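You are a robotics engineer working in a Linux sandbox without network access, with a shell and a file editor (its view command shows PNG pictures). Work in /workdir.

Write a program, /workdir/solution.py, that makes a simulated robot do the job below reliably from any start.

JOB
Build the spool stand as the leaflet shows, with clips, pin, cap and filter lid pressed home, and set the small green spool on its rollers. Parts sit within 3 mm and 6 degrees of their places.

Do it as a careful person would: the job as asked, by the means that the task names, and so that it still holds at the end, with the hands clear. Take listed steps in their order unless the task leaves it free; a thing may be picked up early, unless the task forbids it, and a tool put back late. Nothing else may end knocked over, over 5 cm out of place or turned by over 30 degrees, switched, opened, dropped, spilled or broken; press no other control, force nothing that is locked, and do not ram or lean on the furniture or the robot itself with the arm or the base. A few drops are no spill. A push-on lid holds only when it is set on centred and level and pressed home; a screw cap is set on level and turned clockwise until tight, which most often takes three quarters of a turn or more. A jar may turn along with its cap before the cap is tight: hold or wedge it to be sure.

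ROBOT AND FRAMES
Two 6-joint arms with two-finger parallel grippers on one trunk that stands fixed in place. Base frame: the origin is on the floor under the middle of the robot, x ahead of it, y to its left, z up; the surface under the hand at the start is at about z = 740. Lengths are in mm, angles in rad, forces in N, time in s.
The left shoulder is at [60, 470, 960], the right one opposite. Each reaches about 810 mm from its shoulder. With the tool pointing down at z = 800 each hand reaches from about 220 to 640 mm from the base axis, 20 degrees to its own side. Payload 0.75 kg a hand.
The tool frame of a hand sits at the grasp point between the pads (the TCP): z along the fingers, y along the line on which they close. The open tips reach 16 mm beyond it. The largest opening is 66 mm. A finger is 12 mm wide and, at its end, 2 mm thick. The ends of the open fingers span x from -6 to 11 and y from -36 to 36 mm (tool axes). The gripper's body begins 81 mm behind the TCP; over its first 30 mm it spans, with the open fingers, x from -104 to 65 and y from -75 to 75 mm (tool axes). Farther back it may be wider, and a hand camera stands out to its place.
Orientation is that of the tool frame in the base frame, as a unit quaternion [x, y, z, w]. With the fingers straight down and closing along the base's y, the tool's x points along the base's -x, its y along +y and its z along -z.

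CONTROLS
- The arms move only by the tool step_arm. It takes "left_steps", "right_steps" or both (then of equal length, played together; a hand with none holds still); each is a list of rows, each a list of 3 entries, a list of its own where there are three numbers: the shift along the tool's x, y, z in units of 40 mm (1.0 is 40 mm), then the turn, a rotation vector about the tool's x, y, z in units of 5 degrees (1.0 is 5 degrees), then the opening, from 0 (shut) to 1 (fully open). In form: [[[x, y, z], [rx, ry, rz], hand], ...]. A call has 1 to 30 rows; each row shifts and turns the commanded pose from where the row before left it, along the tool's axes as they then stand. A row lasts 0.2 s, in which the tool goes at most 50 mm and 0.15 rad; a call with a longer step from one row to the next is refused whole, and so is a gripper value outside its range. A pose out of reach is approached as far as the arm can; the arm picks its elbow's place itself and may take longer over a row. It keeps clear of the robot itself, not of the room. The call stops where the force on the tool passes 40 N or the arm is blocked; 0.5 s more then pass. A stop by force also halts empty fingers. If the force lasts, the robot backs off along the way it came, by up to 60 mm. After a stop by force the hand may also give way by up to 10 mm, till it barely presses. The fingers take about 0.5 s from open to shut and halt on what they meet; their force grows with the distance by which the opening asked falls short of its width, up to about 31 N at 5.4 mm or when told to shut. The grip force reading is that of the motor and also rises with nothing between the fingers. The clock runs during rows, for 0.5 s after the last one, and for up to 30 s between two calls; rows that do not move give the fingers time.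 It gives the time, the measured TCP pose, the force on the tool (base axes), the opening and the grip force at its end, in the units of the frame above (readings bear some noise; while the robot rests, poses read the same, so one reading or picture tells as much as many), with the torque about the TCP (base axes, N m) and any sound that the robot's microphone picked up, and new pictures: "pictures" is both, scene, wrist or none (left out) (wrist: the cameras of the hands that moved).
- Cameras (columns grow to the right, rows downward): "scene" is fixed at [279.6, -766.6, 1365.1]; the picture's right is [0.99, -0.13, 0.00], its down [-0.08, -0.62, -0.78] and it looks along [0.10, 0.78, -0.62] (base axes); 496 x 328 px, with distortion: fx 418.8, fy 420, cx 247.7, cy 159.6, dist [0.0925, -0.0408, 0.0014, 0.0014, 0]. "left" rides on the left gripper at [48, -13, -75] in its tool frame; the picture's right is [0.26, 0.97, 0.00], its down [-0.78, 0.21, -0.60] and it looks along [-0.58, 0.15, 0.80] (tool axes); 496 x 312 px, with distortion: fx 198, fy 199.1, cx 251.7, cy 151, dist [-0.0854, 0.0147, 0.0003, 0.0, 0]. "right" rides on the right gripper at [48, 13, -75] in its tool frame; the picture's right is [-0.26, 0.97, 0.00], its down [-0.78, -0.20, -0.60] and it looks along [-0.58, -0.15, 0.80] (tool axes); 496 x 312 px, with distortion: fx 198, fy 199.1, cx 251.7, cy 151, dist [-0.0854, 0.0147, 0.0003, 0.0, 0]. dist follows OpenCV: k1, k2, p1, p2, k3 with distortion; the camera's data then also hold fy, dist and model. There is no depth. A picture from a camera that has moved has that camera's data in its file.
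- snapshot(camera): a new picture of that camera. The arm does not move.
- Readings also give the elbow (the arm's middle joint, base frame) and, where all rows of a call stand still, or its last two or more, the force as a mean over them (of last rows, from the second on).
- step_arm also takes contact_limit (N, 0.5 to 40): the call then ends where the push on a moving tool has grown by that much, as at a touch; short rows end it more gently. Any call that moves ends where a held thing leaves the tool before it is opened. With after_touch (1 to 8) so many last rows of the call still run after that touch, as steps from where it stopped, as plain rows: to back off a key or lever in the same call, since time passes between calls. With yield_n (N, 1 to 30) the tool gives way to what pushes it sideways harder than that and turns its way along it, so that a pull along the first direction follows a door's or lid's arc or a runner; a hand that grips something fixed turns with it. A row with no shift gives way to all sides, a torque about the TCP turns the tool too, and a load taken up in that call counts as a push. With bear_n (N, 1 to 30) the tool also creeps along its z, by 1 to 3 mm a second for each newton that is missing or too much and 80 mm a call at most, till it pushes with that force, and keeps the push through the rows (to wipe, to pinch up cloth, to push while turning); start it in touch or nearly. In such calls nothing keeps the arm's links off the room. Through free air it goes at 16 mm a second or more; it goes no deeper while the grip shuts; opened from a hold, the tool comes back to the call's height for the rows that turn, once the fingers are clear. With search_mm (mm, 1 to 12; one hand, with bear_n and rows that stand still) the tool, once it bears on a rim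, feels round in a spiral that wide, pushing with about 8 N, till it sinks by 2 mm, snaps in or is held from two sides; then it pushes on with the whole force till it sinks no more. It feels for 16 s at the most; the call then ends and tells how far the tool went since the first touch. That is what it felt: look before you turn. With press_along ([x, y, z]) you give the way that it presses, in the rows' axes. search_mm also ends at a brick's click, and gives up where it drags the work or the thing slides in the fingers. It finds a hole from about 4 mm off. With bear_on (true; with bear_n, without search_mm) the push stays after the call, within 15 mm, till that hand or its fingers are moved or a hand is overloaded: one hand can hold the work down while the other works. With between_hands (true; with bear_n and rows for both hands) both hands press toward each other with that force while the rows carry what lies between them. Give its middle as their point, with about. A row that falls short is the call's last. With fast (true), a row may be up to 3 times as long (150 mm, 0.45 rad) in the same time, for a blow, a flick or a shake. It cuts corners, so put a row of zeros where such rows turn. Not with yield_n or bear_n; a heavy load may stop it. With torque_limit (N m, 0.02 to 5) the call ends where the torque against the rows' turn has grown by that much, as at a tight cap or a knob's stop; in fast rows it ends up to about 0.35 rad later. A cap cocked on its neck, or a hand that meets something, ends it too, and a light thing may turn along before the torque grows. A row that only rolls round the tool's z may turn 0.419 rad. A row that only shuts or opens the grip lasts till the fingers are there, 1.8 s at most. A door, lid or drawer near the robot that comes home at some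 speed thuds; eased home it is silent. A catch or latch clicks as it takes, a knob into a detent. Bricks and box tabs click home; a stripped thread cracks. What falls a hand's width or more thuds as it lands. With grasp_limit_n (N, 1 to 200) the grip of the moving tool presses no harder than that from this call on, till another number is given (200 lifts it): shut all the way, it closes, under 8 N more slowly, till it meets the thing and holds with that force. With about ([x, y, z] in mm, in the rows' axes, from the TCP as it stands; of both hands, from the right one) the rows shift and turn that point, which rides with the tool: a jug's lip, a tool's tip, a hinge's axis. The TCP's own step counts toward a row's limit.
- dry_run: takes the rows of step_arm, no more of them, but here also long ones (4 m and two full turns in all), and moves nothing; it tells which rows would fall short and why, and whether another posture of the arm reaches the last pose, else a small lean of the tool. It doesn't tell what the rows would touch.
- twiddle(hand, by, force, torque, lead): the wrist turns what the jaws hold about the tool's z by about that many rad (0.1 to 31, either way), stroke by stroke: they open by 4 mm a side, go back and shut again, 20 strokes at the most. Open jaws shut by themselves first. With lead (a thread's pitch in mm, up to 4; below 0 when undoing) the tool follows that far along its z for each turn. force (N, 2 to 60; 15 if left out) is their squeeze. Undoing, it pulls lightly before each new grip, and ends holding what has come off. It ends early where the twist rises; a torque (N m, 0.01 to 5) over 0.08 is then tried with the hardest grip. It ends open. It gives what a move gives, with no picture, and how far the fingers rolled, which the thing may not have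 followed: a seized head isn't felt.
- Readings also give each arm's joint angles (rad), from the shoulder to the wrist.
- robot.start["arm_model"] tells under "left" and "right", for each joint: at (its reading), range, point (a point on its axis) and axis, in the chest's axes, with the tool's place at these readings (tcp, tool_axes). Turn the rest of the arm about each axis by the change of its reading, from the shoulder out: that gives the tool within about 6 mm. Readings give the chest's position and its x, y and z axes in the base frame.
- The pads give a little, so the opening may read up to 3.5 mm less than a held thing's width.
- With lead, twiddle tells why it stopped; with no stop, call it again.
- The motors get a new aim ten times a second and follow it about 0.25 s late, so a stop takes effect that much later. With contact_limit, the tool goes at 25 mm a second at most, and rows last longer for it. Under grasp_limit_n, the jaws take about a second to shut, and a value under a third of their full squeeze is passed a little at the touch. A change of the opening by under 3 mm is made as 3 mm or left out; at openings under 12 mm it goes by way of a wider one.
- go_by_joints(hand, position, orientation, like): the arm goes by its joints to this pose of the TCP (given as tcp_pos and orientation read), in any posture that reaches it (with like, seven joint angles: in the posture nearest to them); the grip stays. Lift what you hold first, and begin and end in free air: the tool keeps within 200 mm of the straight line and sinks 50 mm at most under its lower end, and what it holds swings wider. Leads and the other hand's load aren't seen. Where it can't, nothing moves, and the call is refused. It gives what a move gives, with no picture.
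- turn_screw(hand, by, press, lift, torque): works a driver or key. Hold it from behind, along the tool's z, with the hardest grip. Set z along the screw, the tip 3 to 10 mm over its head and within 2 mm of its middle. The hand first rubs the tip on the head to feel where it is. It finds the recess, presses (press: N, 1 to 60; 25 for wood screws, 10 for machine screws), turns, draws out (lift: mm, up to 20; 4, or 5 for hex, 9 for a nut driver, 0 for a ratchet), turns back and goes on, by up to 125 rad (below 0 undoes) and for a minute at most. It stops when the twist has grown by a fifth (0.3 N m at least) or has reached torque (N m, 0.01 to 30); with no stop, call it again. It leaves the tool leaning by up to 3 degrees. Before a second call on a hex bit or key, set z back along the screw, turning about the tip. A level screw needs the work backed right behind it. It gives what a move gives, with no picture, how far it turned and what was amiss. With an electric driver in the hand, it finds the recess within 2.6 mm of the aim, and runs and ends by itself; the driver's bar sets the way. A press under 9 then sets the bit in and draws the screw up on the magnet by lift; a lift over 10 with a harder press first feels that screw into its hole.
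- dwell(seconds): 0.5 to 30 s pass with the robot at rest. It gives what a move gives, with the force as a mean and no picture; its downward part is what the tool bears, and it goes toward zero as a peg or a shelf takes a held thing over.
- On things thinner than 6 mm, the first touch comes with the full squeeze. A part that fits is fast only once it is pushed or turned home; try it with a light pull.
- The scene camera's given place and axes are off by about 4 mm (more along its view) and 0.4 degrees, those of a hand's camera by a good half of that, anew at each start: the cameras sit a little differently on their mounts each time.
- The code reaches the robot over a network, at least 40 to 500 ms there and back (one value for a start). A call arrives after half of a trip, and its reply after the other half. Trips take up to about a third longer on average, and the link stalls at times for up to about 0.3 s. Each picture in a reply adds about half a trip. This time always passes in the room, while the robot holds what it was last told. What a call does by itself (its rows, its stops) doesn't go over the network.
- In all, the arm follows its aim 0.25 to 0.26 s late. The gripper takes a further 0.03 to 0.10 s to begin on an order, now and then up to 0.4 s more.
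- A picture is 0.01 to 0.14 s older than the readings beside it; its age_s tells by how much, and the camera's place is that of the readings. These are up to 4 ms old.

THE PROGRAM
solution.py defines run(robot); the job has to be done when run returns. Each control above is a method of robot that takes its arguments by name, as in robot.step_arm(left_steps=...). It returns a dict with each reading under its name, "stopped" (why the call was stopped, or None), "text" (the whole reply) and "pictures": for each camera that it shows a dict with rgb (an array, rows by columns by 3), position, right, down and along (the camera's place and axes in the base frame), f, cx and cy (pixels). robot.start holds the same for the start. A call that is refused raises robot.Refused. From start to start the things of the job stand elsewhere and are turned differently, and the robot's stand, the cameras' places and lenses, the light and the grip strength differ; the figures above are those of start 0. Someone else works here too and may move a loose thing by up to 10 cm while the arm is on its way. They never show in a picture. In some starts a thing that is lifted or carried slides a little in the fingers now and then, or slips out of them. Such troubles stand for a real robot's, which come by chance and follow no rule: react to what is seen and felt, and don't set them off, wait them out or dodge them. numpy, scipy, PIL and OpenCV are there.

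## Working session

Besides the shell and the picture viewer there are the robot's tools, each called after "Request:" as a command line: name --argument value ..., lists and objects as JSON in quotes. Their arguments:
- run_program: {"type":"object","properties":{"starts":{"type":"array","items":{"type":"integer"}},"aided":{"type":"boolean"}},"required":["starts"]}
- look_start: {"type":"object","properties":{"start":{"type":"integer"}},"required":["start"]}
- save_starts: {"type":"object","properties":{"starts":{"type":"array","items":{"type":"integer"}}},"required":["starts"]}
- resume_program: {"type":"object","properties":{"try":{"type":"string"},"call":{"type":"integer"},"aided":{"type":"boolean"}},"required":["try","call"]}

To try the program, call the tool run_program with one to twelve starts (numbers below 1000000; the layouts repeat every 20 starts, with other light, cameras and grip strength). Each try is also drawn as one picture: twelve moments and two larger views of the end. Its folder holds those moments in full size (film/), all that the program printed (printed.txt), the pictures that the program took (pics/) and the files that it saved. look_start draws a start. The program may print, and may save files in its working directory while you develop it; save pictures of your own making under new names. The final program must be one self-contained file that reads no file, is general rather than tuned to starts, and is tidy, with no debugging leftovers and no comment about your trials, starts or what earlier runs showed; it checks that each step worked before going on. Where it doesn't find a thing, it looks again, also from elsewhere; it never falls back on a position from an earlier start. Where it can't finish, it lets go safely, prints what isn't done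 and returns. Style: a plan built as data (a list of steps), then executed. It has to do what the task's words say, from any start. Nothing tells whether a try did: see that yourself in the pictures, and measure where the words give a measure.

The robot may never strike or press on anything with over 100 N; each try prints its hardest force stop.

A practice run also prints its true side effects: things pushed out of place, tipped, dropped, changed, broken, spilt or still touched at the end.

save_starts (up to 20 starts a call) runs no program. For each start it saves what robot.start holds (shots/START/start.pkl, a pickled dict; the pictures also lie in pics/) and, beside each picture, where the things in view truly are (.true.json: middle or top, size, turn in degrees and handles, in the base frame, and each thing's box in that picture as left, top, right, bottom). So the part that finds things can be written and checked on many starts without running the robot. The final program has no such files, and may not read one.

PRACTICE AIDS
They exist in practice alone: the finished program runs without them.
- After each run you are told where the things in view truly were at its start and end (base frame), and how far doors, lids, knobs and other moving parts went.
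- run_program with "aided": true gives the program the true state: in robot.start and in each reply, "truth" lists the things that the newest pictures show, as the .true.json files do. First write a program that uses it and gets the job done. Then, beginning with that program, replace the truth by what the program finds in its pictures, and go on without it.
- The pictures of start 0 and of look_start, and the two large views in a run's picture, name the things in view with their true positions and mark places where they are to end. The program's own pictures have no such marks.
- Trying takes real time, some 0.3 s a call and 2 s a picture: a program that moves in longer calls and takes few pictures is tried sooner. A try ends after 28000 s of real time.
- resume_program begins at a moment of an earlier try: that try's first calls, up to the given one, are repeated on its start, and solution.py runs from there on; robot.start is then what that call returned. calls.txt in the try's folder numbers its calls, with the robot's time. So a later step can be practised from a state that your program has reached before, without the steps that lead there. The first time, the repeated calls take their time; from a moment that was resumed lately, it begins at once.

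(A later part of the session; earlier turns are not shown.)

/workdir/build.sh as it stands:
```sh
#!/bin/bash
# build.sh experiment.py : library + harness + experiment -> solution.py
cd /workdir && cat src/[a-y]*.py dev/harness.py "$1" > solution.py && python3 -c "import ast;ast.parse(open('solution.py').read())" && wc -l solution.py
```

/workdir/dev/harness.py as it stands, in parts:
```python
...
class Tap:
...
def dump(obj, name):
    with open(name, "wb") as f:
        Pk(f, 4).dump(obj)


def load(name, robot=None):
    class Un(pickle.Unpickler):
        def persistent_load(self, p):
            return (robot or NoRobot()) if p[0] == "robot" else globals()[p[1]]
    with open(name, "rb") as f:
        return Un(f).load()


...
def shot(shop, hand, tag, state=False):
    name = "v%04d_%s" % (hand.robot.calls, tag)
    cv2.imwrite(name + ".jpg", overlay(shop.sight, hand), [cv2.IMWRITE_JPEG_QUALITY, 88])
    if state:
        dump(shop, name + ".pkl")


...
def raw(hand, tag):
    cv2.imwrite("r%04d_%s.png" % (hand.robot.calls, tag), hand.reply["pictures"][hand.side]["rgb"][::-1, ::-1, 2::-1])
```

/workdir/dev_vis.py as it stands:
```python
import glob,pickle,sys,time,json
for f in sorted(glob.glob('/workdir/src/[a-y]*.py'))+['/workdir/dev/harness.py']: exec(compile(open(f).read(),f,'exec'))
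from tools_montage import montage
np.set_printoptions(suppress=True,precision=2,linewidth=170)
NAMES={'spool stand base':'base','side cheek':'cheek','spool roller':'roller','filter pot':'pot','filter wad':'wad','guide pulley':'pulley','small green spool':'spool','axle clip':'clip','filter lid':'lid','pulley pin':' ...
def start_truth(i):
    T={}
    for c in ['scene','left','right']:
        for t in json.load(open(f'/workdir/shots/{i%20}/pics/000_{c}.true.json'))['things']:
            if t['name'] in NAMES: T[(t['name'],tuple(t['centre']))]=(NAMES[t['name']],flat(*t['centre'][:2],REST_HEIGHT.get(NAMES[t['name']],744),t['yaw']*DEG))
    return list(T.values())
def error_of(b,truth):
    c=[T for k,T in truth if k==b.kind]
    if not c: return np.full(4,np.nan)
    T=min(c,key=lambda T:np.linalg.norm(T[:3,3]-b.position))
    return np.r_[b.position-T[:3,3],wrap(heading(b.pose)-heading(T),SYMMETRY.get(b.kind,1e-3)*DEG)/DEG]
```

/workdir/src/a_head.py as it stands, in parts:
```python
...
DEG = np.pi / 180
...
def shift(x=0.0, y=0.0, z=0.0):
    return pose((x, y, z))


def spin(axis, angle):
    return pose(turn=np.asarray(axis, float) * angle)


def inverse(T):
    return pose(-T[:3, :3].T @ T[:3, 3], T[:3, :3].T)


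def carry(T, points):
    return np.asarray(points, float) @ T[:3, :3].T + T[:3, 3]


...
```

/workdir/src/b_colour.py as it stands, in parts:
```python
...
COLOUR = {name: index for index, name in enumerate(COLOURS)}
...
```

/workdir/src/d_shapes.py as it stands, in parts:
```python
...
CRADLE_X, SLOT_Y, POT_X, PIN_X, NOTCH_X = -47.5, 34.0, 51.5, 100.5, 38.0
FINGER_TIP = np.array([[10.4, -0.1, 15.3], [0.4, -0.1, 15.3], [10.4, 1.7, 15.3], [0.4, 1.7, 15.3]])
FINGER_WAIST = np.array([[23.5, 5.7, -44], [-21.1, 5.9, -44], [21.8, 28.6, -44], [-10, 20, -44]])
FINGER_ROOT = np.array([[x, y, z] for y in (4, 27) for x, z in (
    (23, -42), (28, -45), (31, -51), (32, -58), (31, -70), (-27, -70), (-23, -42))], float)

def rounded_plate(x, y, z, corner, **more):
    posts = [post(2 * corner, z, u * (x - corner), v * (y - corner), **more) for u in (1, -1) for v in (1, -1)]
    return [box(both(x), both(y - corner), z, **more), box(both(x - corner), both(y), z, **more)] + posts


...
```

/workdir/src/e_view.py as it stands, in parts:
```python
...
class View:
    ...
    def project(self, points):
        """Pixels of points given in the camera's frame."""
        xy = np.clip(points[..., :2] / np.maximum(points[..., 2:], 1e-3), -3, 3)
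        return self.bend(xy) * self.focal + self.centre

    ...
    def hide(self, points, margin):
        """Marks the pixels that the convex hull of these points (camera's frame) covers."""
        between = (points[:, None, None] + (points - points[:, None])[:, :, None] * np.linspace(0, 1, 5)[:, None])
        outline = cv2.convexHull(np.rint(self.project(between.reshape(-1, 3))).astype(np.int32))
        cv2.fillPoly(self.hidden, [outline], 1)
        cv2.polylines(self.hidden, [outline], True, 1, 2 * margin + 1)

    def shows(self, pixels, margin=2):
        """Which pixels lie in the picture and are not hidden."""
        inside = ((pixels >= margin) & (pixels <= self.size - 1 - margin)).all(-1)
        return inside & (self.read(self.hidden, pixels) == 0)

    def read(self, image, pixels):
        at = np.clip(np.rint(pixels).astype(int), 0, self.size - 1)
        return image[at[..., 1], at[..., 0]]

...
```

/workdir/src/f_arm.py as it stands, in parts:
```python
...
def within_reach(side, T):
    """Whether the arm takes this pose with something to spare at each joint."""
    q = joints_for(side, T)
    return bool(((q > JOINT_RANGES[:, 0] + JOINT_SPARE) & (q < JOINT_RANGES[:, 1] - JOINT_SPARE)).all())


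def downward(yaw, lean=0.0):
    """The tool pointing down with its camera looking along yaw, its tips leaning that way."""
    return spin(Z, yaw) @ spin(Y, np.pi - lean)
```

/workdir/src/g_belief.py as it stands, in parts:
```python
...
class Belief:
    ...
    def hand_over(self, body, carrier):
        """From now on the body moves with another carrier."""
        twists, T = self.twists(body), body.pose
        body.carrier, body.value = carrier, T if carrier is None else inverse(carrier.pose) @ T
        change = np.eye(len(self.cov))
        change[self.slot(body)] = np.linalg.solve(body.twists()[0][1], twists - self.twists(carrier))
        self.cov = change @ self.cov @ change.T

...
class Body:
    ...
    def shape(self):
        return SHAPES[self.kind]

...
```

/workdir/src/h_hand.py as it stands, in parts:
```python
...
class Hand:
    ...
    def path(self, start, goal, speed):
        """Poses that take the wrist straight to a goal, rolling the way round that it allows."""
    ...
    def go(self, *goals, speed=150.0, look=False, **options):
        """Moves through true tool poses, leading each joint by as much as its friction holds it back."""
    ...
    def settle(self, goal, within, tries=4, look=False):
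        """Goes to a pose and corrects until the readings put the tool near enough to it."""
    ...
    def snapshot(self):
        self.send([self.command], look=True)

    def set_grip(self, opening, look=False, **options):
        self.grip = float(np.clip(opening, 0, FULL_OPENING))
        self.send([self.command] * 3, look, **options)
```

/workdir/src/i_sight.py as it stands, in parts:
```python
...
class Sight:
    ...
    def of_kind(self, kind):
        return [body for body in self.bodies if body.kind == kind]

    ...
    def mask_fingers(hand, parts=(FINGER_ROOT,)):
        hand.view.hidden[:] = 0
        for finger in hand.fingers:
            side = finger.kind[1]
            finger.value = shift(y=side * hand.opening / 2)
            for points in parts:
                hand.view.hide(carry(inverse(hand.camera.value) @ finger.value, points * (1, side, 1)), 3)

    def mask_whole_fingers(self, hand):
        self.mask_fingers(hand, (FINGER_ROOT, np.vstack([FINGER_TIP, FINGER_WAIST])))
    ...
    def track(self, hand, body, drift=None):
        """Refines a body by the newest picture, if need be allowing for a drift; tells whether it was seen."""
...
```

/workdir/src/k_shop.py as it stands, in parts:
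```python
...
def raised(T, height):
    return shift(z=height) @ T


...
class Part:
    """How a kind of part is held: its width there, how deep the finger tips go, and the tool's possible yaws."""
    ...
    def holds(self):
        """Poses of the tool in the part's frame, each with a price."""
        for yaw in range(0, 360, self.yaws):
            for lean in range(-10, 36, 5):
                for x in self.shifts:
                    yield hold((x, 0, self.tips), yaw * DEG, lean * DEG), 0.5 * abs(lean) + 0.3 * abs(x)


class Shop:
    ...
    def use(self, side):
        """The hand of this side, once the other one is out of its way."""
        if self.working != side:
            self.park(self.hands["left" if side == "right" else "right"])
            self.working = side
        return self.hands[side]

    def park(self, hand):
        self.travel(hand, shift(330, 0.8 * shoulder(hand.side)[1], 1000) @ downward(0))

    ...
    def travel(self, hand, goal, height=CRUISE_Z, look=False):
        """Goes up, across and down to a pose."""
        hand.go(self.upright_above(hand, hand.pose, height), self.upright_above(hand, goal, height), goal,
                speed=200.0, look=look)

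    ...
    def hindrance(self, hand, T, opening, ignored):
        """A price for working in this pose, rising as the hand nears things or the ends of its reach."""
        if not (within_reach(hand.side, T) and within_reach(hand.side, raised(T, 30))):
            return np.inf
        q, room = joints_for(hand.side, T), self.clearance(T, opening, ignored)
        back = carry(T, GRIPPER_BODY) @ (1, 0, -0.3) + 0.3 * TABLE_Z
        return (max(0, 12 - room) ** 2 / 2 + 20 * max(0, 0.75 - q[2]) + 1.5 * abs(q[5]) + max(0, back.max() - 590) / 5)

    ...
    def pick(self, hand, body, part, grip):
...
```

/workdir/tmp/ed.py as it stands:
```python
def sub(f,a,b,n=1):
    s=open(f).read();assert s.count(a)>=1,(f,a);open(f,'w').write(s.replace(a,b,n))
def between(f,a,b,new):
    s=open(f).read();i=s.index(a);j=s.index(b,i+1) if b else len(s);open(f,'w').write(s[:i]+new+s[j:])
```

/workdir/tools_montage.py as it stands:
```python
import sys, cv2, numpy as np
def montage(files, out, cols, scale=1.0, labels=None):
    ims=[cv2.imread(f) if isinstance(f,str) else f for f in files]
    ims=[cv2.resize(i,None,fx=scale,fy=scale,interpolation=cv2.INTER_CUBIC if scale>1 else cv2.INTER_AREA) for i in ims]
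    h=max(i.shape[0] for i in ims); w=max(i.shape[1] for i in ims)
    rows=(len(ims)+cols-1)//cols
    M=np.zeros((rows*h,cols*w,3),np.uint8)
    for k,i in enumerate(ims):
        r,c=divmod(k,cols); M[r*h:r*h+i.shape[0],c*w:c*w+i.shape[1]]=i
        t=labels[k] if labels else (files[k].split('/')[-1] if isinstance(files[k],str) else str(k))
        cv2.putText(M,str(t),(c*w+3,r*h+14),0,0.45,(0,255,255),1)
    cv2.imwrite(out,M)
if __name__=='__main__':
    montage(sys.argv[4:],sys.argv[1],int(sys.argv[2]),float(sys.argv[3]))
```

Request:
run_program --starts '[2]' --aided true

```text
start 2: the program ran to its end; ended at 154 s after 64 calls; force stops 0; side effects: stand cheek0 is still touched; picture: runs/014_start2/film.png
truly, at the start (base frame, mm): spool stand base middle [427.0, 53.0, 750.0], turned 108.0 degrees; side cheek middle [290.0, 416.0, 770.0], turned -85.0 degrees; spool roller middle [317.0, 329.0, 758.0], turned -85.0 degrees; side cheek middle [350.0, 421.0, 770.0], turned -85.0 degrees; spool roller middle [322.0, 274.0, 758.0], turned -85.0 degrees; filter pot middle [350.0, -186.0, 761.0], turned -94.0 degrees; filter wad middle [345.0, -256.0, 759.0], turned -94.0 degrees; guide pulley middle [420.0, -261.0, 751.0], turned -94.0 degrees; small green spool middle [439.0, 375.0, 814.0], turned -85.0 degrees; axle clip middle [275.0, -177.0, 756.0], turned -94.0 degrees; axle clip middle [272.0, -231.0, 756.0], turned -94.0 degrees; axle clip middle [268.0, -286.0, 756.0], turned -94.0 degrees; axle clip middle [265.0, -341.0, 756.0], turned -94.0 degrees; filter lid middle [341.0, -331.0, 752.0], turned -94.0 degrees; pulley pin middle [425.0, -191.0, 764.0], turned -94.0 degrees; pin cap middle [415.0, -336.0, 751.0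], turned -94.0 degrees
truly, at the end (base frame, mm): spool stand base middle [364.0, -18.0, 750.0], turned -24.0 degrees; side cheek middle [307.0, -29.0, 772.0], turned -24.0 degrees; spool roller middle [317.0, 329.0, 758.0], turned -85.0 degrees; side cheek middle [350.0, 421.0, 770.0], turned -85.0 degrees; spool roller middle [322.0, 274.0, 758.0], turned -85.0 degrees; filter pot middle [350.0, -186.0, 761.0], turned -94.0 degrees; filter wad middle [345.0, -256.0, 759.0], turned -94.0 degrees; guide pulley middle [420.0, -261.0, 751.0], turned -94.0 degrees; small green spool middle [439.0, 375.0, 814.0], turned -85.0 degrees; axle clip middle [275.0, -177.0, 756.0], turned -94.0 degrees; axle clip middle [272.0, -231.0, 756.0], turned -94.0 degrees; axle clip middle [268.0, -286.0, 756.0], turned -94.0 degrees; axle clip middle [265.0, -341.0, 756.0], turned -94.0 degrees; filter lid middle [341.0, -331.0, 752.0], turned -94.0 degrees; pulley pin middle [425.0, -191.0, 764.0], turned -94.0 degrees; pin cap middle [415.0, -336.0, 751.0], turned -94.0 degrees
offsets [-0.1 -0.3  0.   3.6 -1.1 -0.9]
offsets [ 1.4 -0.4  0.2 -3.9 -3.  -1.5]
base[436.9  50.7] pot[ 357.5 -187.9] holder[ 432.5 -193.3] roller[333.3 270. ] clip[ 282.8 -177.4] wad[ 352.4 -258.4] clip[ 270.2 -342.9] clip[ 274.4 -287.6] clip[ 278.7 -232.4] lid[ 346.8 -333.6] cap[ 422.1 -339.1] pulley[ 427.8 -263.7] spool[449.9 373.3] roller[328.  327.6] cheek[360.9 419.8] cheek[300.9 414.8]
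route 45 [436.9  50.7 108.2] [372.9 -13.3 -21.8] 43.36911060165396 0.0
hold 45 left [54.2 32.3  5. ] [ 0.2  0.  -1. ]
  home [0.6 -5.2 -28.7 | -1.4 -0.5 -0.2]
  home [0.9 0.8 1.3 | 0.3 -0.2 -0.1]
down True [-0.2 -0.1 -1.6 | 0.3 0.4 0.2]
opening 34.2 33.4
slide True [-11.8 -15.8 1.5 | -1.5 -0.4 -0.3] [-12.9  25.2   7.4] 34.4
seen True [8.7 17.0 -0.0 | -0.0 0.0 -1.8]
route 6 [381.7   3.8 -23.6] [381.7 -20.2 -23.6] 6.216617474964018 0.0
hold 6 right [ 56.9 -32.3   4.3] [ 0.  0. -1.]
  home [-2.7 4.1 -25.1 | 0.7 0.1 -0.6]
  home [-0.5 1.4 0.3 | 0.0 0.2 -0.3]
down False [1.9 3.0 -6.0 | 0.7 -0.6 0.1]
opening 34.2 33.4
slide True [5.6 -4.6 0.1 | 0.2 -0.4 0.2] [11.3 16.4 -4.9] 34.2
seen True [-7.0 2.2 0.0 | -0.0 -0.0 -1.3]
route 3 [374.7 -18.1 -24.9] [374.7 -18.1 -24.9] 0.0 0.0
2.8362388365104447 [301.6 414.6 743.7] [-5.4  0.  48.3] [-0.  0. -1.]
  seen True 0.81
  seen True 0.94 [0.2 2.4 -1.3 | 0.4 0.1 0.5]
  settled [-1.7 0.5 -0.6 | 0.2 0.4 -0.4]
  shut 6.5 True 0.94 [0.6 0.7 -0.6 | 0.2 2.6 -0.3]
track True True 0.8780487804878049 [-9.6 -13.8 -40.1 | -4.0 1.6 -1.3]
track True True 0.6311475409836066 [0.9 -1.3 -6.0 | -0.5 -0.2 -0.0]
track True True 0.5983606557377049 [2.8 -0.2 -2.8 | -0.3 -0.4 0.2]
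track True True 0.6209677419354839 [2.1 -0.9 -2.7 | -0.3 -0.3 -0.0]
False [-1.7  3.7 -0.2] [-0.8 0.3 11.8 | 0.1 0.4 0.0]
-0.243, 0.0, 2.014, -0.056, 1.375, 0.349]
right_elbow: [47.0, -474.9, 1266.1]
left joints allow a turn about the tool's z of: [3.665, -2.269]
chest position: [0.0, 0.1, 960.1]
chest axes: [[1.0, 0.0, 0.0], [0.0, 1.0, 0.0], [0.0, 0.0, 1.0]]
stopped in row 7 (left hand): the force on the tool changed by as much as was asked; the commanded pose now lies on the row's line, as far along as the tool got
track True True 0.8148148148148148 [-0.6 0.4 12.0 | 0.0 0.4 0.0]
```

```bash
cd /workdir && python3 - <<'E'
exec(open('dev_vis.py').read())
d='runs/014_start2/'
fs=sorted(glob.glob(d+'v*.jpg'));print([f[-14:] for f in fs]);print([f for f in os.listdir(d) if f[:2]=='ck'])
montage([fs[i] for i in (-7,-5,-4,-2,-1)]+[cv2.resize(cv2.imread(sorted(glob.glob(d+'pics/*left.png'))[-4])[::-1,::-1],None,fx=2,fy=2,interpolation=cv2.INTER_CUBIC)],'tmp/a.png',2,0.95)
E
```

```text
['v0015_home.jpg', 'v0019_home.jpg', 'v0028_slid.jpg', 'v0030_home.jpg', 'v0032_home.jpg', 'v0038_slid.jpg', '0040_hover.jpg', '041_around.jpg', 'v0046_shut.jpg', 'v0048_over.jpg', 'v0053_over.jpg', 'v0058_over.jpg', 'v0064_down.jpg']
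['ck038.pkl', 'ck014.pkl', 'ck063.pkl']
```

View /workdir/tmp/a.png

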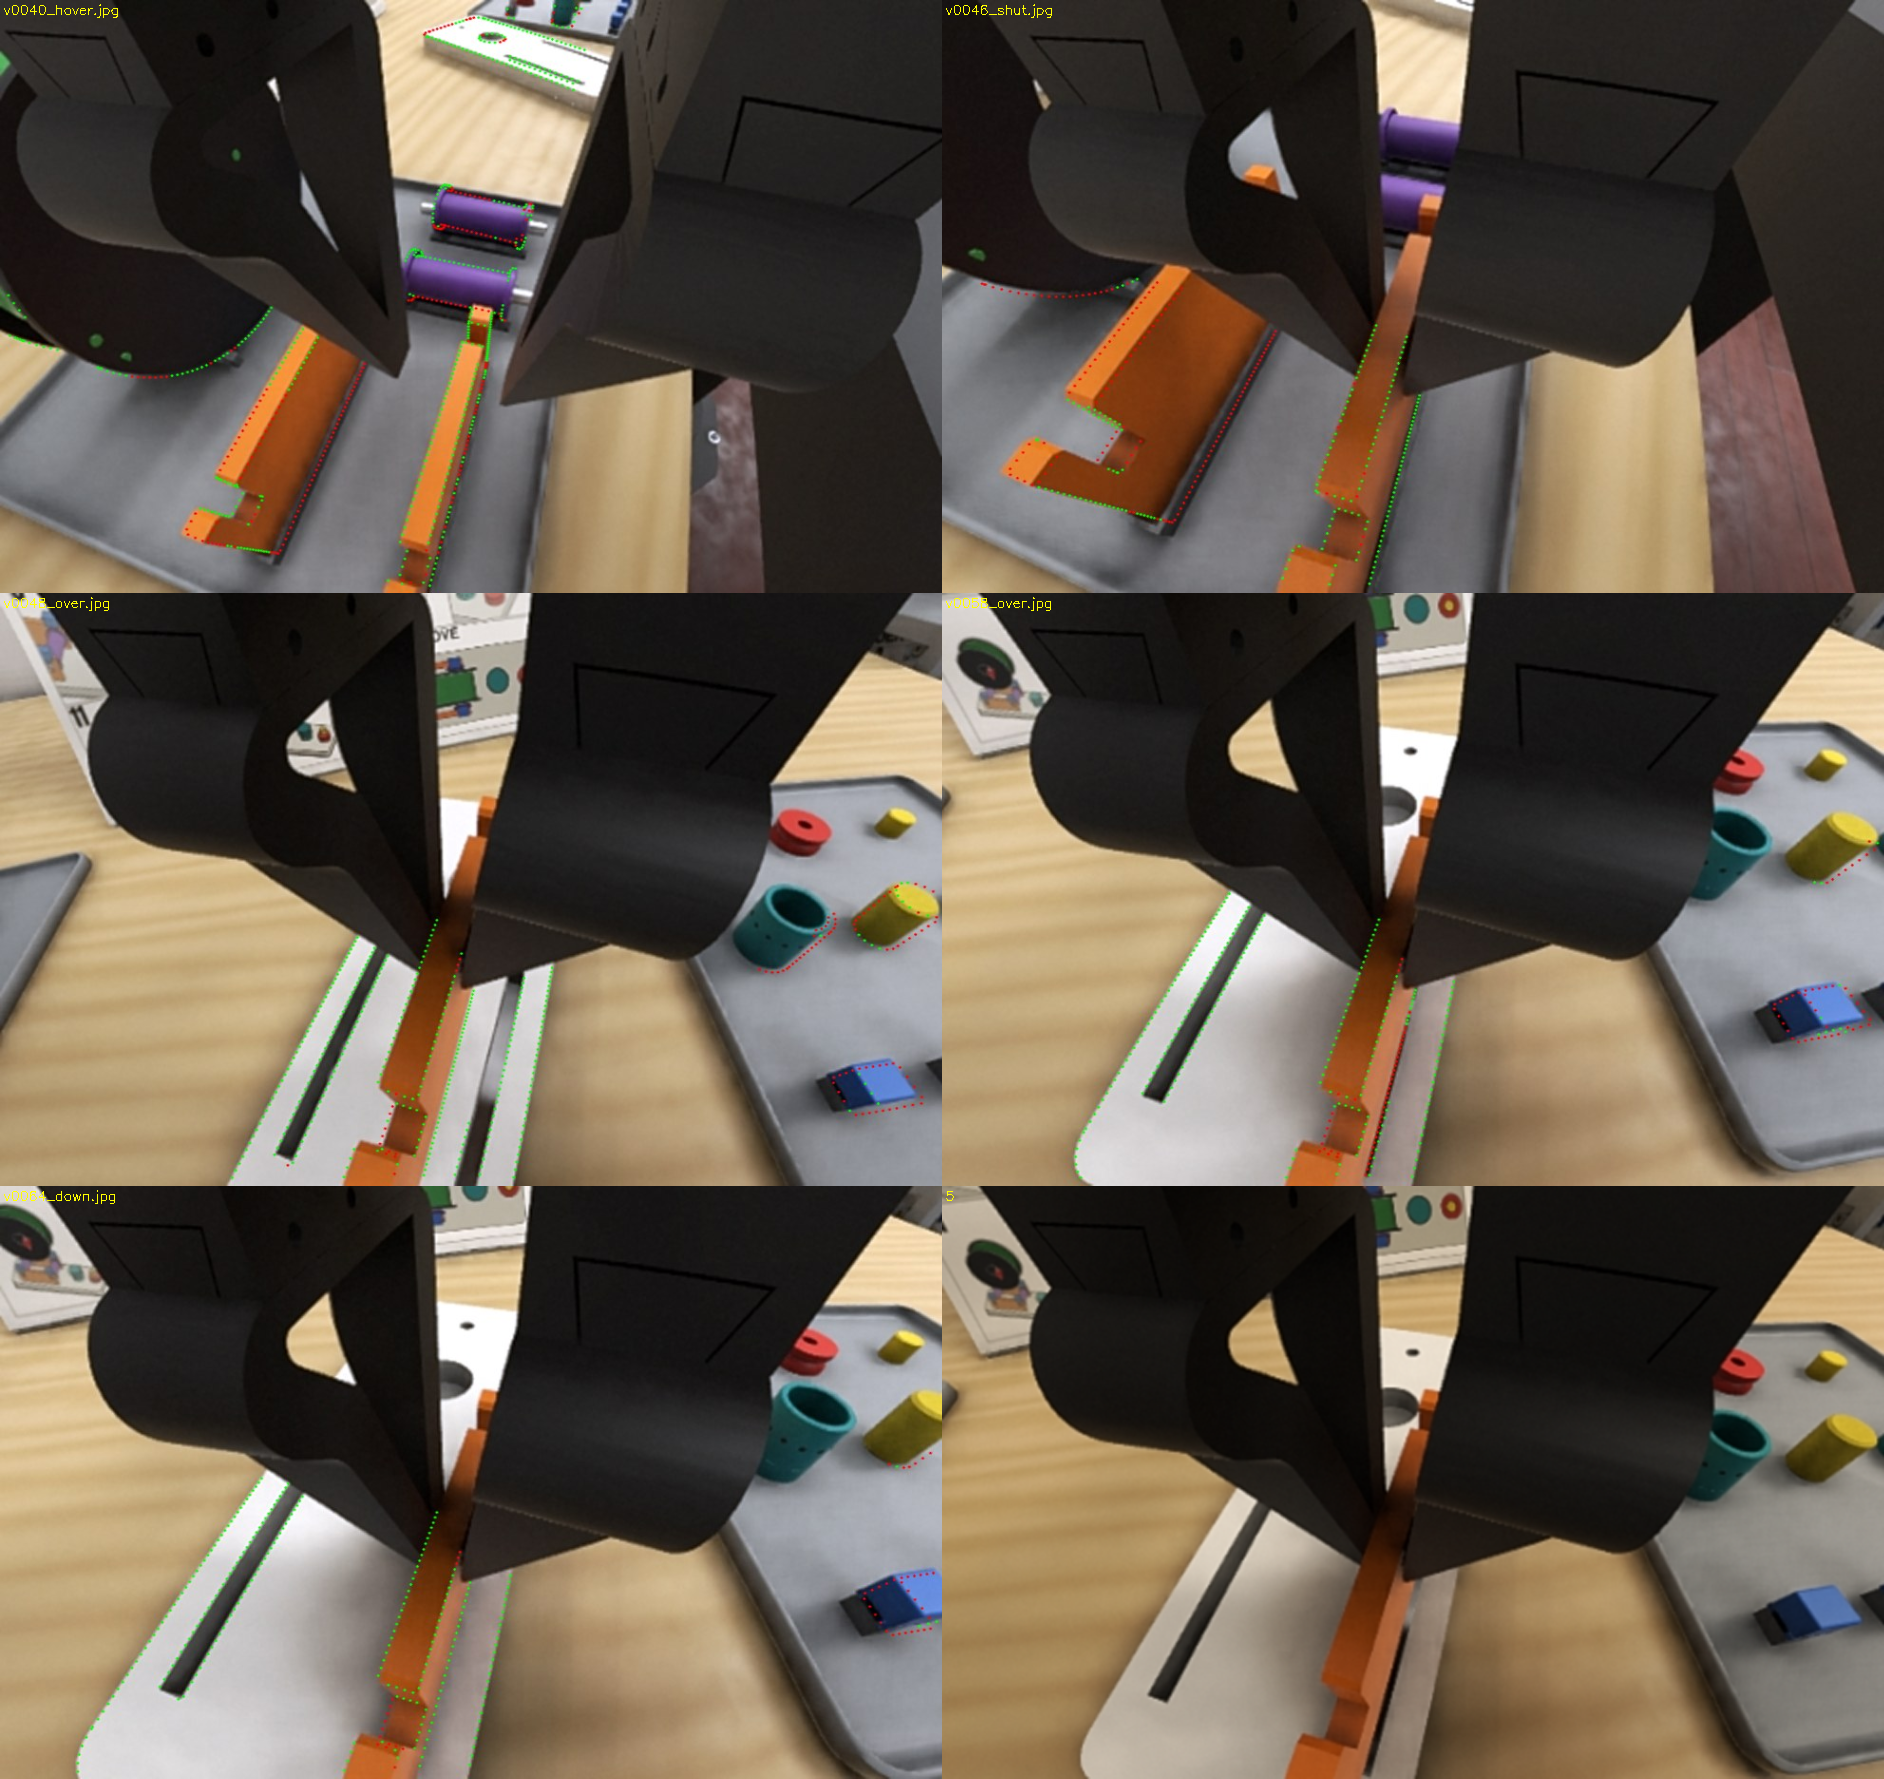

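```bash
cd /workdir && cat > tmp/m.py <<'E'
exec(open('dev_vis.py').read())
ims=[]
for f,side in (('014_start2/v0064_down','left'),('014_start2/v0041_around','left'),('014_start2/v0038_slid','right'),('014_start2/v0028_slid','left')):
    s=load('runs/%s.pkl'%f);h=s.hands[side];s.sight.mask_fingers(h);v=h.view
    im=(np.clip(v.light,0,1)**(1/3.5)*255).astype(np.uint8)[...,::-1].copy()
    im=cv2.resize(im,None,fx=2,fy=2,interpolation=cv2.INTER_CUBIC)
    c,_=cv2.findContours(v.hidden,cv2.RETR_LIST,cv2.CHAIN_APPROX_NONE);cv2.polylines(im,[k*2 for k in c],True,(255,255,0),1)
    for fb in h.fingers:
        T=inverse(h.camera.value)@fb.value
        for a,b in fb.shape.solids[0].ridges:
            p=v.project(carry(T,np.linspace(a,b,8)));cv2.polylines(im,[np.int32(p*2+.5)],False,(0,0,255),1)
    ims.append(im[::-1,::-1].copy())
montage(ims,'tmp/a.png',2,0.85)
E
python3 tmp/m.py
```

```text
(no output)
```

View /workdir/tmp/a.png

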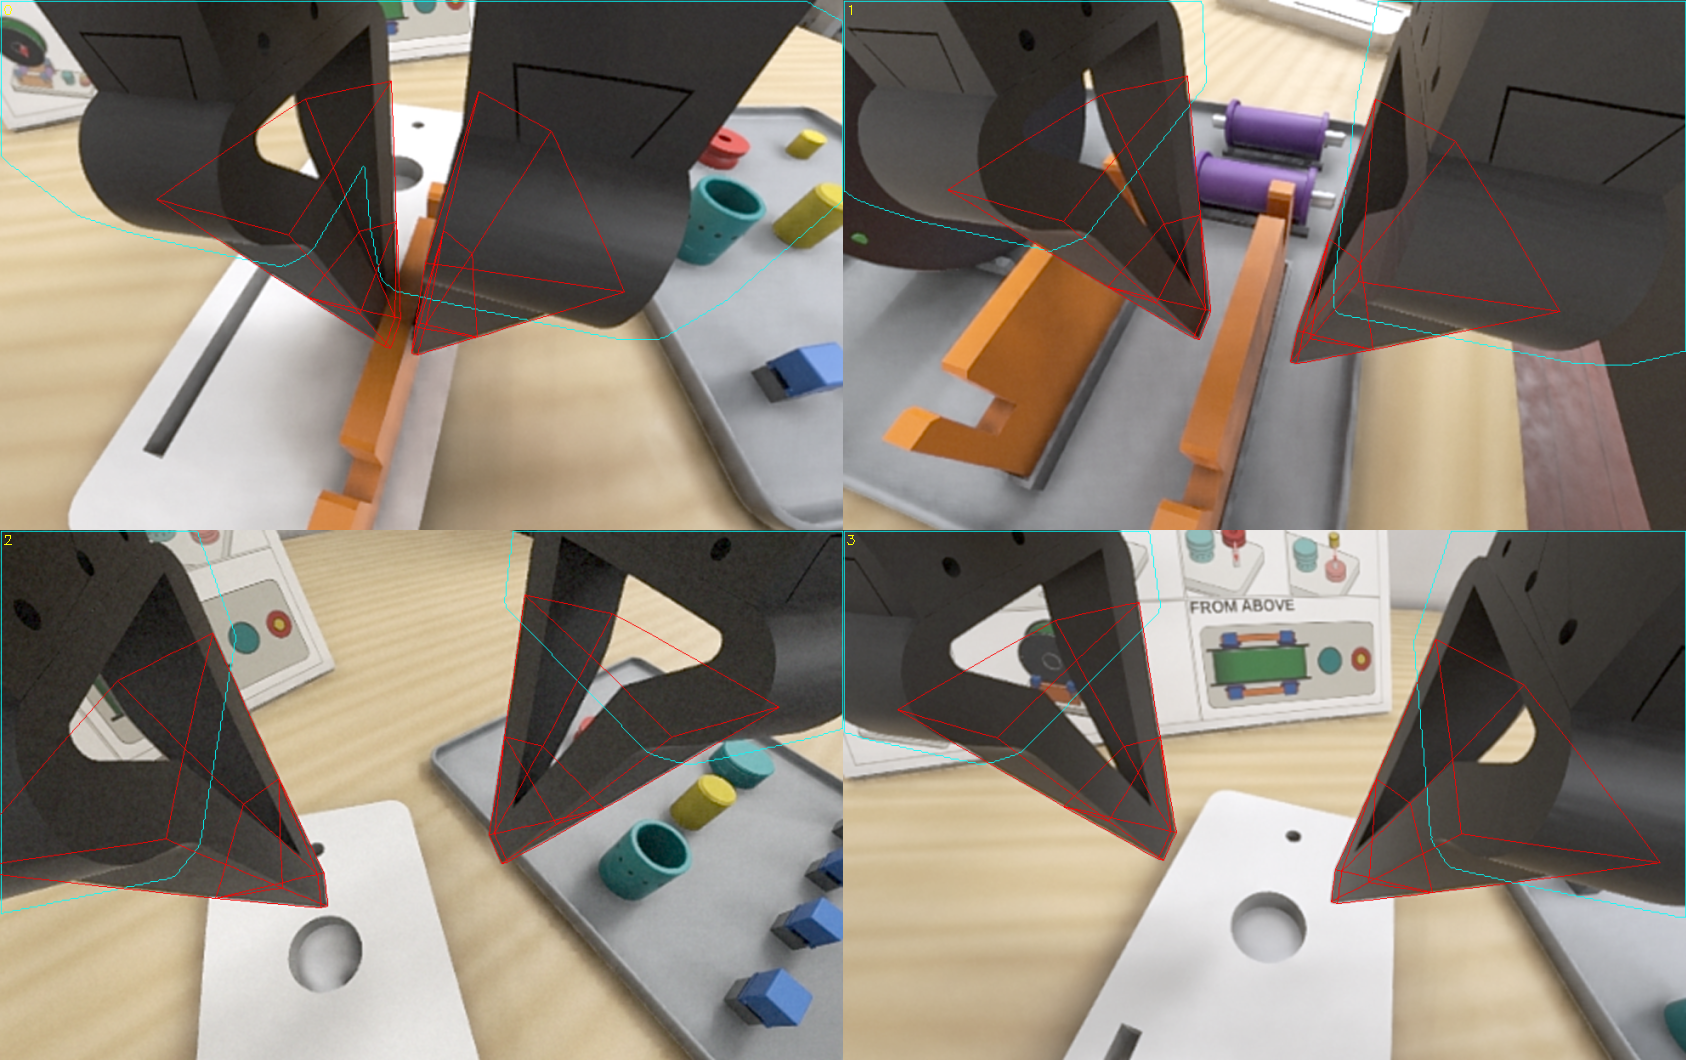

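```bash
cd /workdir && python3 - <<'E'
exec(open('/workdir/tmp/ed.py').read())
between('src/e_view.py','    def hide(self','    def shows(','''    def hide(self, triangles, margin):
        """Marks the pixels that these triangles (camera's frame) cover."""
        sides = np.roll(triangles, -1, 1) - triangles
        outlines = triangles[:, :, None] + sides[:, :, None] * np.linspace(0, 1, 6, False)[:, None]
        for outline in np.rint(self.project(outlines.reshape(len(triangles), -1, 3))).astype(np.int32):
            cv2.fillPoly(self.hidden, [outline], 1)
            cv2.polylines(self.hidden, [outline], True, 1, 2 * margin + 1)

''')
E
cat > tmp/m2.py <<'E'
exec(open('dev_vis.py').read())
from scipy.optimize import minimize
D=[]
for f,side in [('014_start2/v0064_down','left'),('014_start2/v0053_over','left'),('014_start2/v0048_over','left'),('014_start2/v0038_slid','right'),('014_start2/v0028_slid','left'),('012_start2/b021','right'),('012_start2/s002','left'),('012_start2/s013','right')]:
    s=load('runs/%s.pkl'%f);h=s.hands[side];v=h.view
    val=(np.clip(v.light,0,1)**(1/2.2)).max(-1);dark=(val<0.4)&(v.labels!=COLOUR['orange'])
    D.append((h,dark))
def root(p):
    xs=[(p[0],-43),(p[1],-47),(p[2],-52),(p[3],-58),(p[4],-72),(p[5],-72),(p[6],-55),(p[7],-43)]
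    return np.array([[x,p[8]+p[9]*(z+43)/-29+p[10]*x/30,z] for x,z in xs]+[[x,p[11]+p[12]*x/30,z] for x,z in xs])
def mask(h,P):
    h.view.hidden[:]=0
    for side in (1,-1):
        for pts in (P,np.vstack([FINGER_TIP,FINGER_WAIST])):
            q=carry(inverse(h.camera.value)@shift(y=side*h.opening/2),pts*(1,side,1))
            h.view.hide(q[ConvexHull(pts).simplices],0)
    return h.view.hidden>0
G=[]
for h,dark in D:
    G.append(cv2.dilate(np.uint8(mask(h,FINGER_ROOT+(0,1,0))),np.ones((25,25)))>0)
def loss(p):
    t=0
    for (h,dark),g in zip(D,G):
        m=mask(h,root(p));t+=1.0*(dark&g&~m).sum()+(m&~dark).sum()
    return t
p=np.array([23,27,29,29,28,-27,-27,-21,6,0,0,27,0.]);best=loss(p);print(best)
for st in (2,1,1,.5,.5,.25):
    for k in range(len(p)):
        for sg in (1,-1):
            while True:
                q=p.copy();q[k]+=sg*st;l=loss(q)
                if l<best: p,best=q,l
                else: break
    print(best,p)
print(root(p).round(1).tolist())
ims=[]
for h,dark in D[:6]:
    m=mask(h,root(p));v=h.view
    im=(np.clip(v.light,0,1)**(1/3.5)*255).astype(np.uint8)[...,::-1].copy()
    c,_=cv2.findContours(v.hidden,cv2.RETR_LIST,cv2.CHAIN_APPROX_NONE);cv2.polylines(im,c,True,(255,255,0),1);ims.append(im[::-1,::-1].copy())
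montage(ims,'tmp/a.png',3,1)
E
python3 tmp/m2.py
```

```text
88004.0
65480.0 [ 27.  27.  27.  27.  16.   5. -23. -21.   8.   0.   4.  27.   0.]
60802.0 [ 26.  29.  27.  25.  18.  -1. -21. -19.   8.  -1.   4.  27.   0.]
60205.0 [ 24.  29.  28.  25.  18.  -2. -21. -19.   8.  -1.   4.  27.   0.]
60143.0 [ 23.5  29.   28.   25.   17.5  -2.5 -21.  -19.5   8.   -1.    4.   27.    0. ]
60070.0 [ 23.5  29.   28.   24.5  17.5  -2.5 -21.  -19.5   8.   -1.    4.   27.    0. ]
59996.0 [ 23.75  29.    28.25  24.5   17.25  -2.5  -20.75 -19.5    8.    -1.     4.    27.     0.25]
[[23.8, 11.2, -43.0], [29.0, 11.7, -47.0], [28.2, 11.5, -52.0], [24.5, 10.7, -58.0], [17.2, 9.3, -72.0], [-2.5, 6.7, -72.0], [-20.8, 4.8, -55.0], [-19.5, 5.4, -43.0], [23.8, 27.2, -43.0], [29.0, 27.2, -47.0], [28.2, 27.2, -52.0], [24.5, 27.2, -58.0], [17.2, 27.1, -72.0], [-2.5, 27.0, -72.0], [-20.8, 26.8, -55.0], [-19.5, 26.8, -43.0]]
```

View /workdir/tmp/a.png

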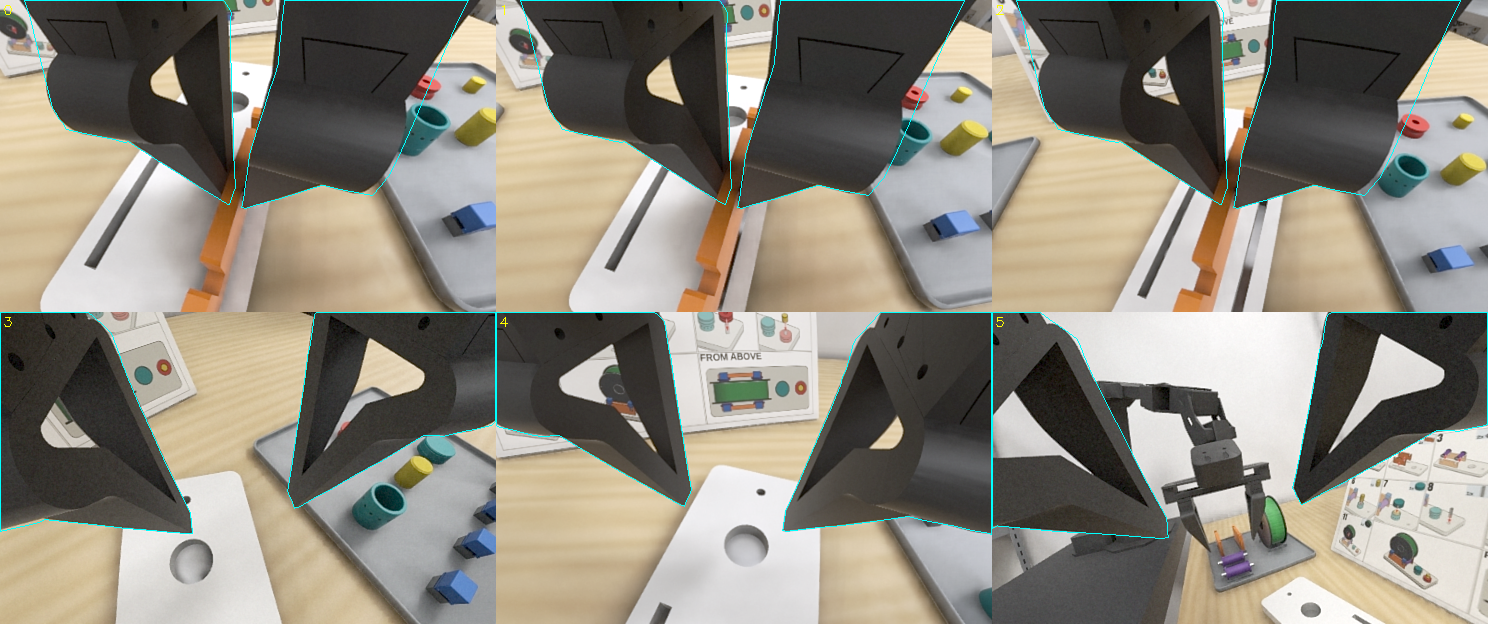

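```bash
cd /workdir && python3 - <<'E'
exec(open('/workdir/tmp/ed.py').read())
between('src/d_shapes.py','FINGER_ROOT =','\n\n\ndef rounded','''FINGER_ROOT = np.array([[x, y, z] for x, z in ((24, -43), (29, -47), (28.5, -52), (17.5, -72), (-3, -72), (-21, -55), (-20, -43))
                        for y in (8 + x / 7.5, 27.2)])''')
sub('src/i_sight.py','''        for finger in hand.fingers:
            side = finger.kind[1]
            finger.value = shift(y=side * hand.opening / 2)
            for points in parts:
                hand.view.hide(carry(inverse(hand.camera.value) @ finger.value, points * (1, side, 1)), 3)
''','''        for finger in hand.fingers:
            finger.value = shift(y=finger.kind[1] * hand.opening / 2)
        for tip in hand.fingers[:2]:
            for points in parts:
                corners = carry(inverse(hand.camera.value) @ tip.value, points * (1, tip.kind[1], 1))
                hand.view.hide(corners[ConvexHull(points).simplices], 2)
''')
E
cat >> dev/harness.py <<'E'


def resume(robot, path):
    robot = Tap(robot, int(''.join(c for c in os.path.basename(path) if c.isdigit())[:4]))
    return robot, load('/workdir/runs/' + path, robot)
E
cat > dev/e3.py <<'E'


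def run(robot):
    robot, shop = resume(robot, '014_start2/v0064_down.pkl')
    S = shop.sight
    L, R = shop.hands['left'], shop.hands['right']
    body = shop.held
    shop.belief.hand_over(body, shop.base)
    L.go(L.pose)
    L.set_grip(28)
    L.go(raised(L.pose, 50), look=True)
    print(S.track(L, shop.base), S.track(L, body), S.worth, body.value[:3, 3])
    shot(shop, L, 'left', True)
    L.grip = 66
    shop.use('right')
    for d, lean in ((75, 45), (45, 30)):
        T = shop.base.pose @ shift(CRADLE_X, -34 - d + 45, 75) @ downward(90 * DEG, lean * DEG)
        print(within_reach('right', T))
        shop.travel(R, T, look=True)
        print(S.track(R, shop.base), S.track(R, body), S.worth, body.value[:3, 3])
        shot(shop, R, 'side', True)
        raw(R, 'side')
    for part in (Part('clip', 'right', 14, 12, 180), Part('lid', 'right', 36, 5, 30), Part('cap', 'right', 16, 4, 30)):
        shop.park(L)
        body = S.of_kind(part.kind)[0]
        grip = min(part.holds(), key=lambda g: g[1] + shop.hindrance(R, body.pose @ g[0], part.opening, [body]))[0]
        home = body.pose
        shop.pick(R, body, part, grip)
        P = np.array([330., -10, 930])
        shop.travel(R, shift(*P) @ downward(90 * DEG, 30 * DEG) @ shift(-5, 0, -15))
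        O = downward(-90 * DEG, 50 * DEG)
        L.go(shift(*P) @ O @ shift(-22, 0, -42))
        for lean, roll in ((30, 0), (30, 90), (80, 0)):
            R.go(shift(*P) @ downward(90 * DEG, lean * DEG) @ spin(Z, roll * DEG) @ shift(-5, 0, -15))
            L.snapshot()
            raw(L, part.kind)
            dump(shop, 'u%03d.pkl' % robot.calls)
        shop.park(L)
        shop.travel(R, raised(home, 20) @ inverse(body.value), look=True)
        print('held', S.track(R, body), S.worth)
        shot(shop, R, 'back', True)
        R.settle(raised(home, 12) @ inverse(body.value), 0.7)
        R.go(raised(home, -3) @ inverse(body.value), speed=20, contact_limit=8)
        shop.belief.hand_over(body, None)
        R.set_grip(part.opening)
        R.go(raised(R.pose, 50))
E
./build.sh dev/e3.py
```

```text
1493 solution.py
```

Request:
resume_program --try "014_start2" --call 64 --aided true

```text
start 2: the program ran to its end; ended at 323 s after 74 calls; force stops 0; side effects: none; picture: runs/015_start2/film.png
truly, at the start (base frame, mm): spool stand base middle [427.0, 53.0, 750.0], turned 108.0 degrees; side cheek middle [290.0, 416.0, 770.0], turned -85.0 degrees; spool roller middle [317.0, 329.0, 758.0], turned -85.0 degrees; side cheek middle [350.0, 421.0, 770.0], turned -85.0 degrees; spool roller middle [322.0, 274.0, 758.0], turned -85.0 degrees; filter pot middle [350.0, -186.0, 761.0], turned -94.0 degrees; filter wad middle [345.0, -256.0, 759.0], turned -94.0 degrees; guide pulley middle [420.0, -261.0, 751.0], turned -94.0 degrees; small green spool middle [439.0, 375.0, 814.0], turned -85.0 degrees; axle clip middle [275.0, -177.0, 756.0], turned -94.0 degrees; axle clip middle [272.0, -231.0, 756.0], turned -94.0 degrees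; axle clip middle [268.0, -286.0, 756.0], turned -94.0 degrees; axle clip middle [265.0, -341.0, 756.0], turned -94.0 degrees; filter lid middle [341.0, -331.0, 752.0], turned -94.0 degrees; pulley pin middle [425.0, -191.0, 764.0], turned -94.0 degrees; pin cap middle [415.0, -336.0, 751.0], turned -94.0 degrees
truly, at the end (base frame, mm): spool stand base middle [364.0, -18.0, 750.0], turned -24.0 degrees; side cheek middle [307.0, -30.0, 772.0], turned -24.0 degrees; spool roller middle [317.0, 329.0, 758.0], turned -85.0 degrees; side cheek middle [350.0, 421.0, 770.0], turned -85.0 degrees; spool roller middle [322.0, 274.0, 758.0], turned -85.0 degrees; filter pot middle [350.0, -187.0, 761.0], turned -94.0 degrees; filter wad middle [345.0, -257.0, 759.0], turned -94.0 degrees; guide pulley middle [420.0, -262.0, 751.0], turned -94.0 degrees; small green spool middle [439.0, 375.0, 814.0], turned -85.0 degrees; axle clip middle [275.0, -178.0, 756.0], turned -95.0 degrees; axle clip middle [272.0, -233.0, 756.0], turned -94.0 degrees; axle clip middle [268.0, -288.0, 756.0], turned -94.0 degrees; axle clip middle [265.0, -342.0, 756.0], turned -94.0 degrees; filter lid middle [340.0, -332.0, 752.0], turned -90.0 degrees; pulley pin middle [425.0, -192.0, 764.0], turned -94.0 degrees; pin cap middle [416.0, -335.0, 751.0], turned -94.0 degrees
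True True 0.823076923076923 [-47.  -34.5 -11.8]
False
True False 0.0 [-47.  -34.5 -11.9]
True
True False 0.0 [-46.9 -34.5 -11.9]
  seen True 0.97
  seen True 0.69 [1.4 -0.1 2.6 | 0.2 -0.3 -0.5]
  settled [0.3 0.6 -0.6 | 0.2 -0.2 -0.2]
  shut 12.8 True 0.76 [-0.5 0.4 -0.9 | 0.3 -0.6 0.8]
held True 0.704225352112676
  seen True 0.86
  seen True 0.95 [1.9 0.0 -0.8 | -0.0 -0.1 -0.2]
  settled [-0.5 0.3 -0.3 | -0.4 0.0 0.3]
  shut 35.1 True 0.80 [-0.7 -0.2 -0.1 | -0.4 -0.0 0.2]
held True 0.847457627118644
  seen True 0.97
  seen True 0.84 [1.4 -0.9 -1.3 | -0.1 -0.1 -0.5]
  settled [0.4 -0.6 0.8 | 0.1 -0.2 -0.3]
  shut 14.5 True 0.81 [-0.7 -0.0 1.2 | 0.2 -0.7 3.6]
held True 0.803030303030303
```

```bash
cd /workdir && python3 - <<'E'
exec(open('dev_vis.py').read())
d='runs/015_start2/'
fs=sorted(glob.glob(d+'r0*.png'));print([f[-14:] for f in fs])
crop=lambda f:cv2.resize(cv2.imread(f)[120:260,170:330],None,fx=3,fy=3,interpolation=cv2.INTER_CUBIC)
a=[crop(f) for f in fs[2:]]
montage(a,'tmp/a.png',3,1)
montage(sorted(glob.glob(d+'v*side.jpg')),'tmp/b.png',2,0.9)
E
```

```text
['r0069_side.png', 'r0070_side.png', 'r0080_clip.png', 'r0082_clip.png', 'r0084_clip.png', '/r0102_lid.png', '/r0104_lid.png', '/r0106_lid.png', '/r0125_cap.png', '/r0127_cap.png', '/r0129_cap.png']
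```

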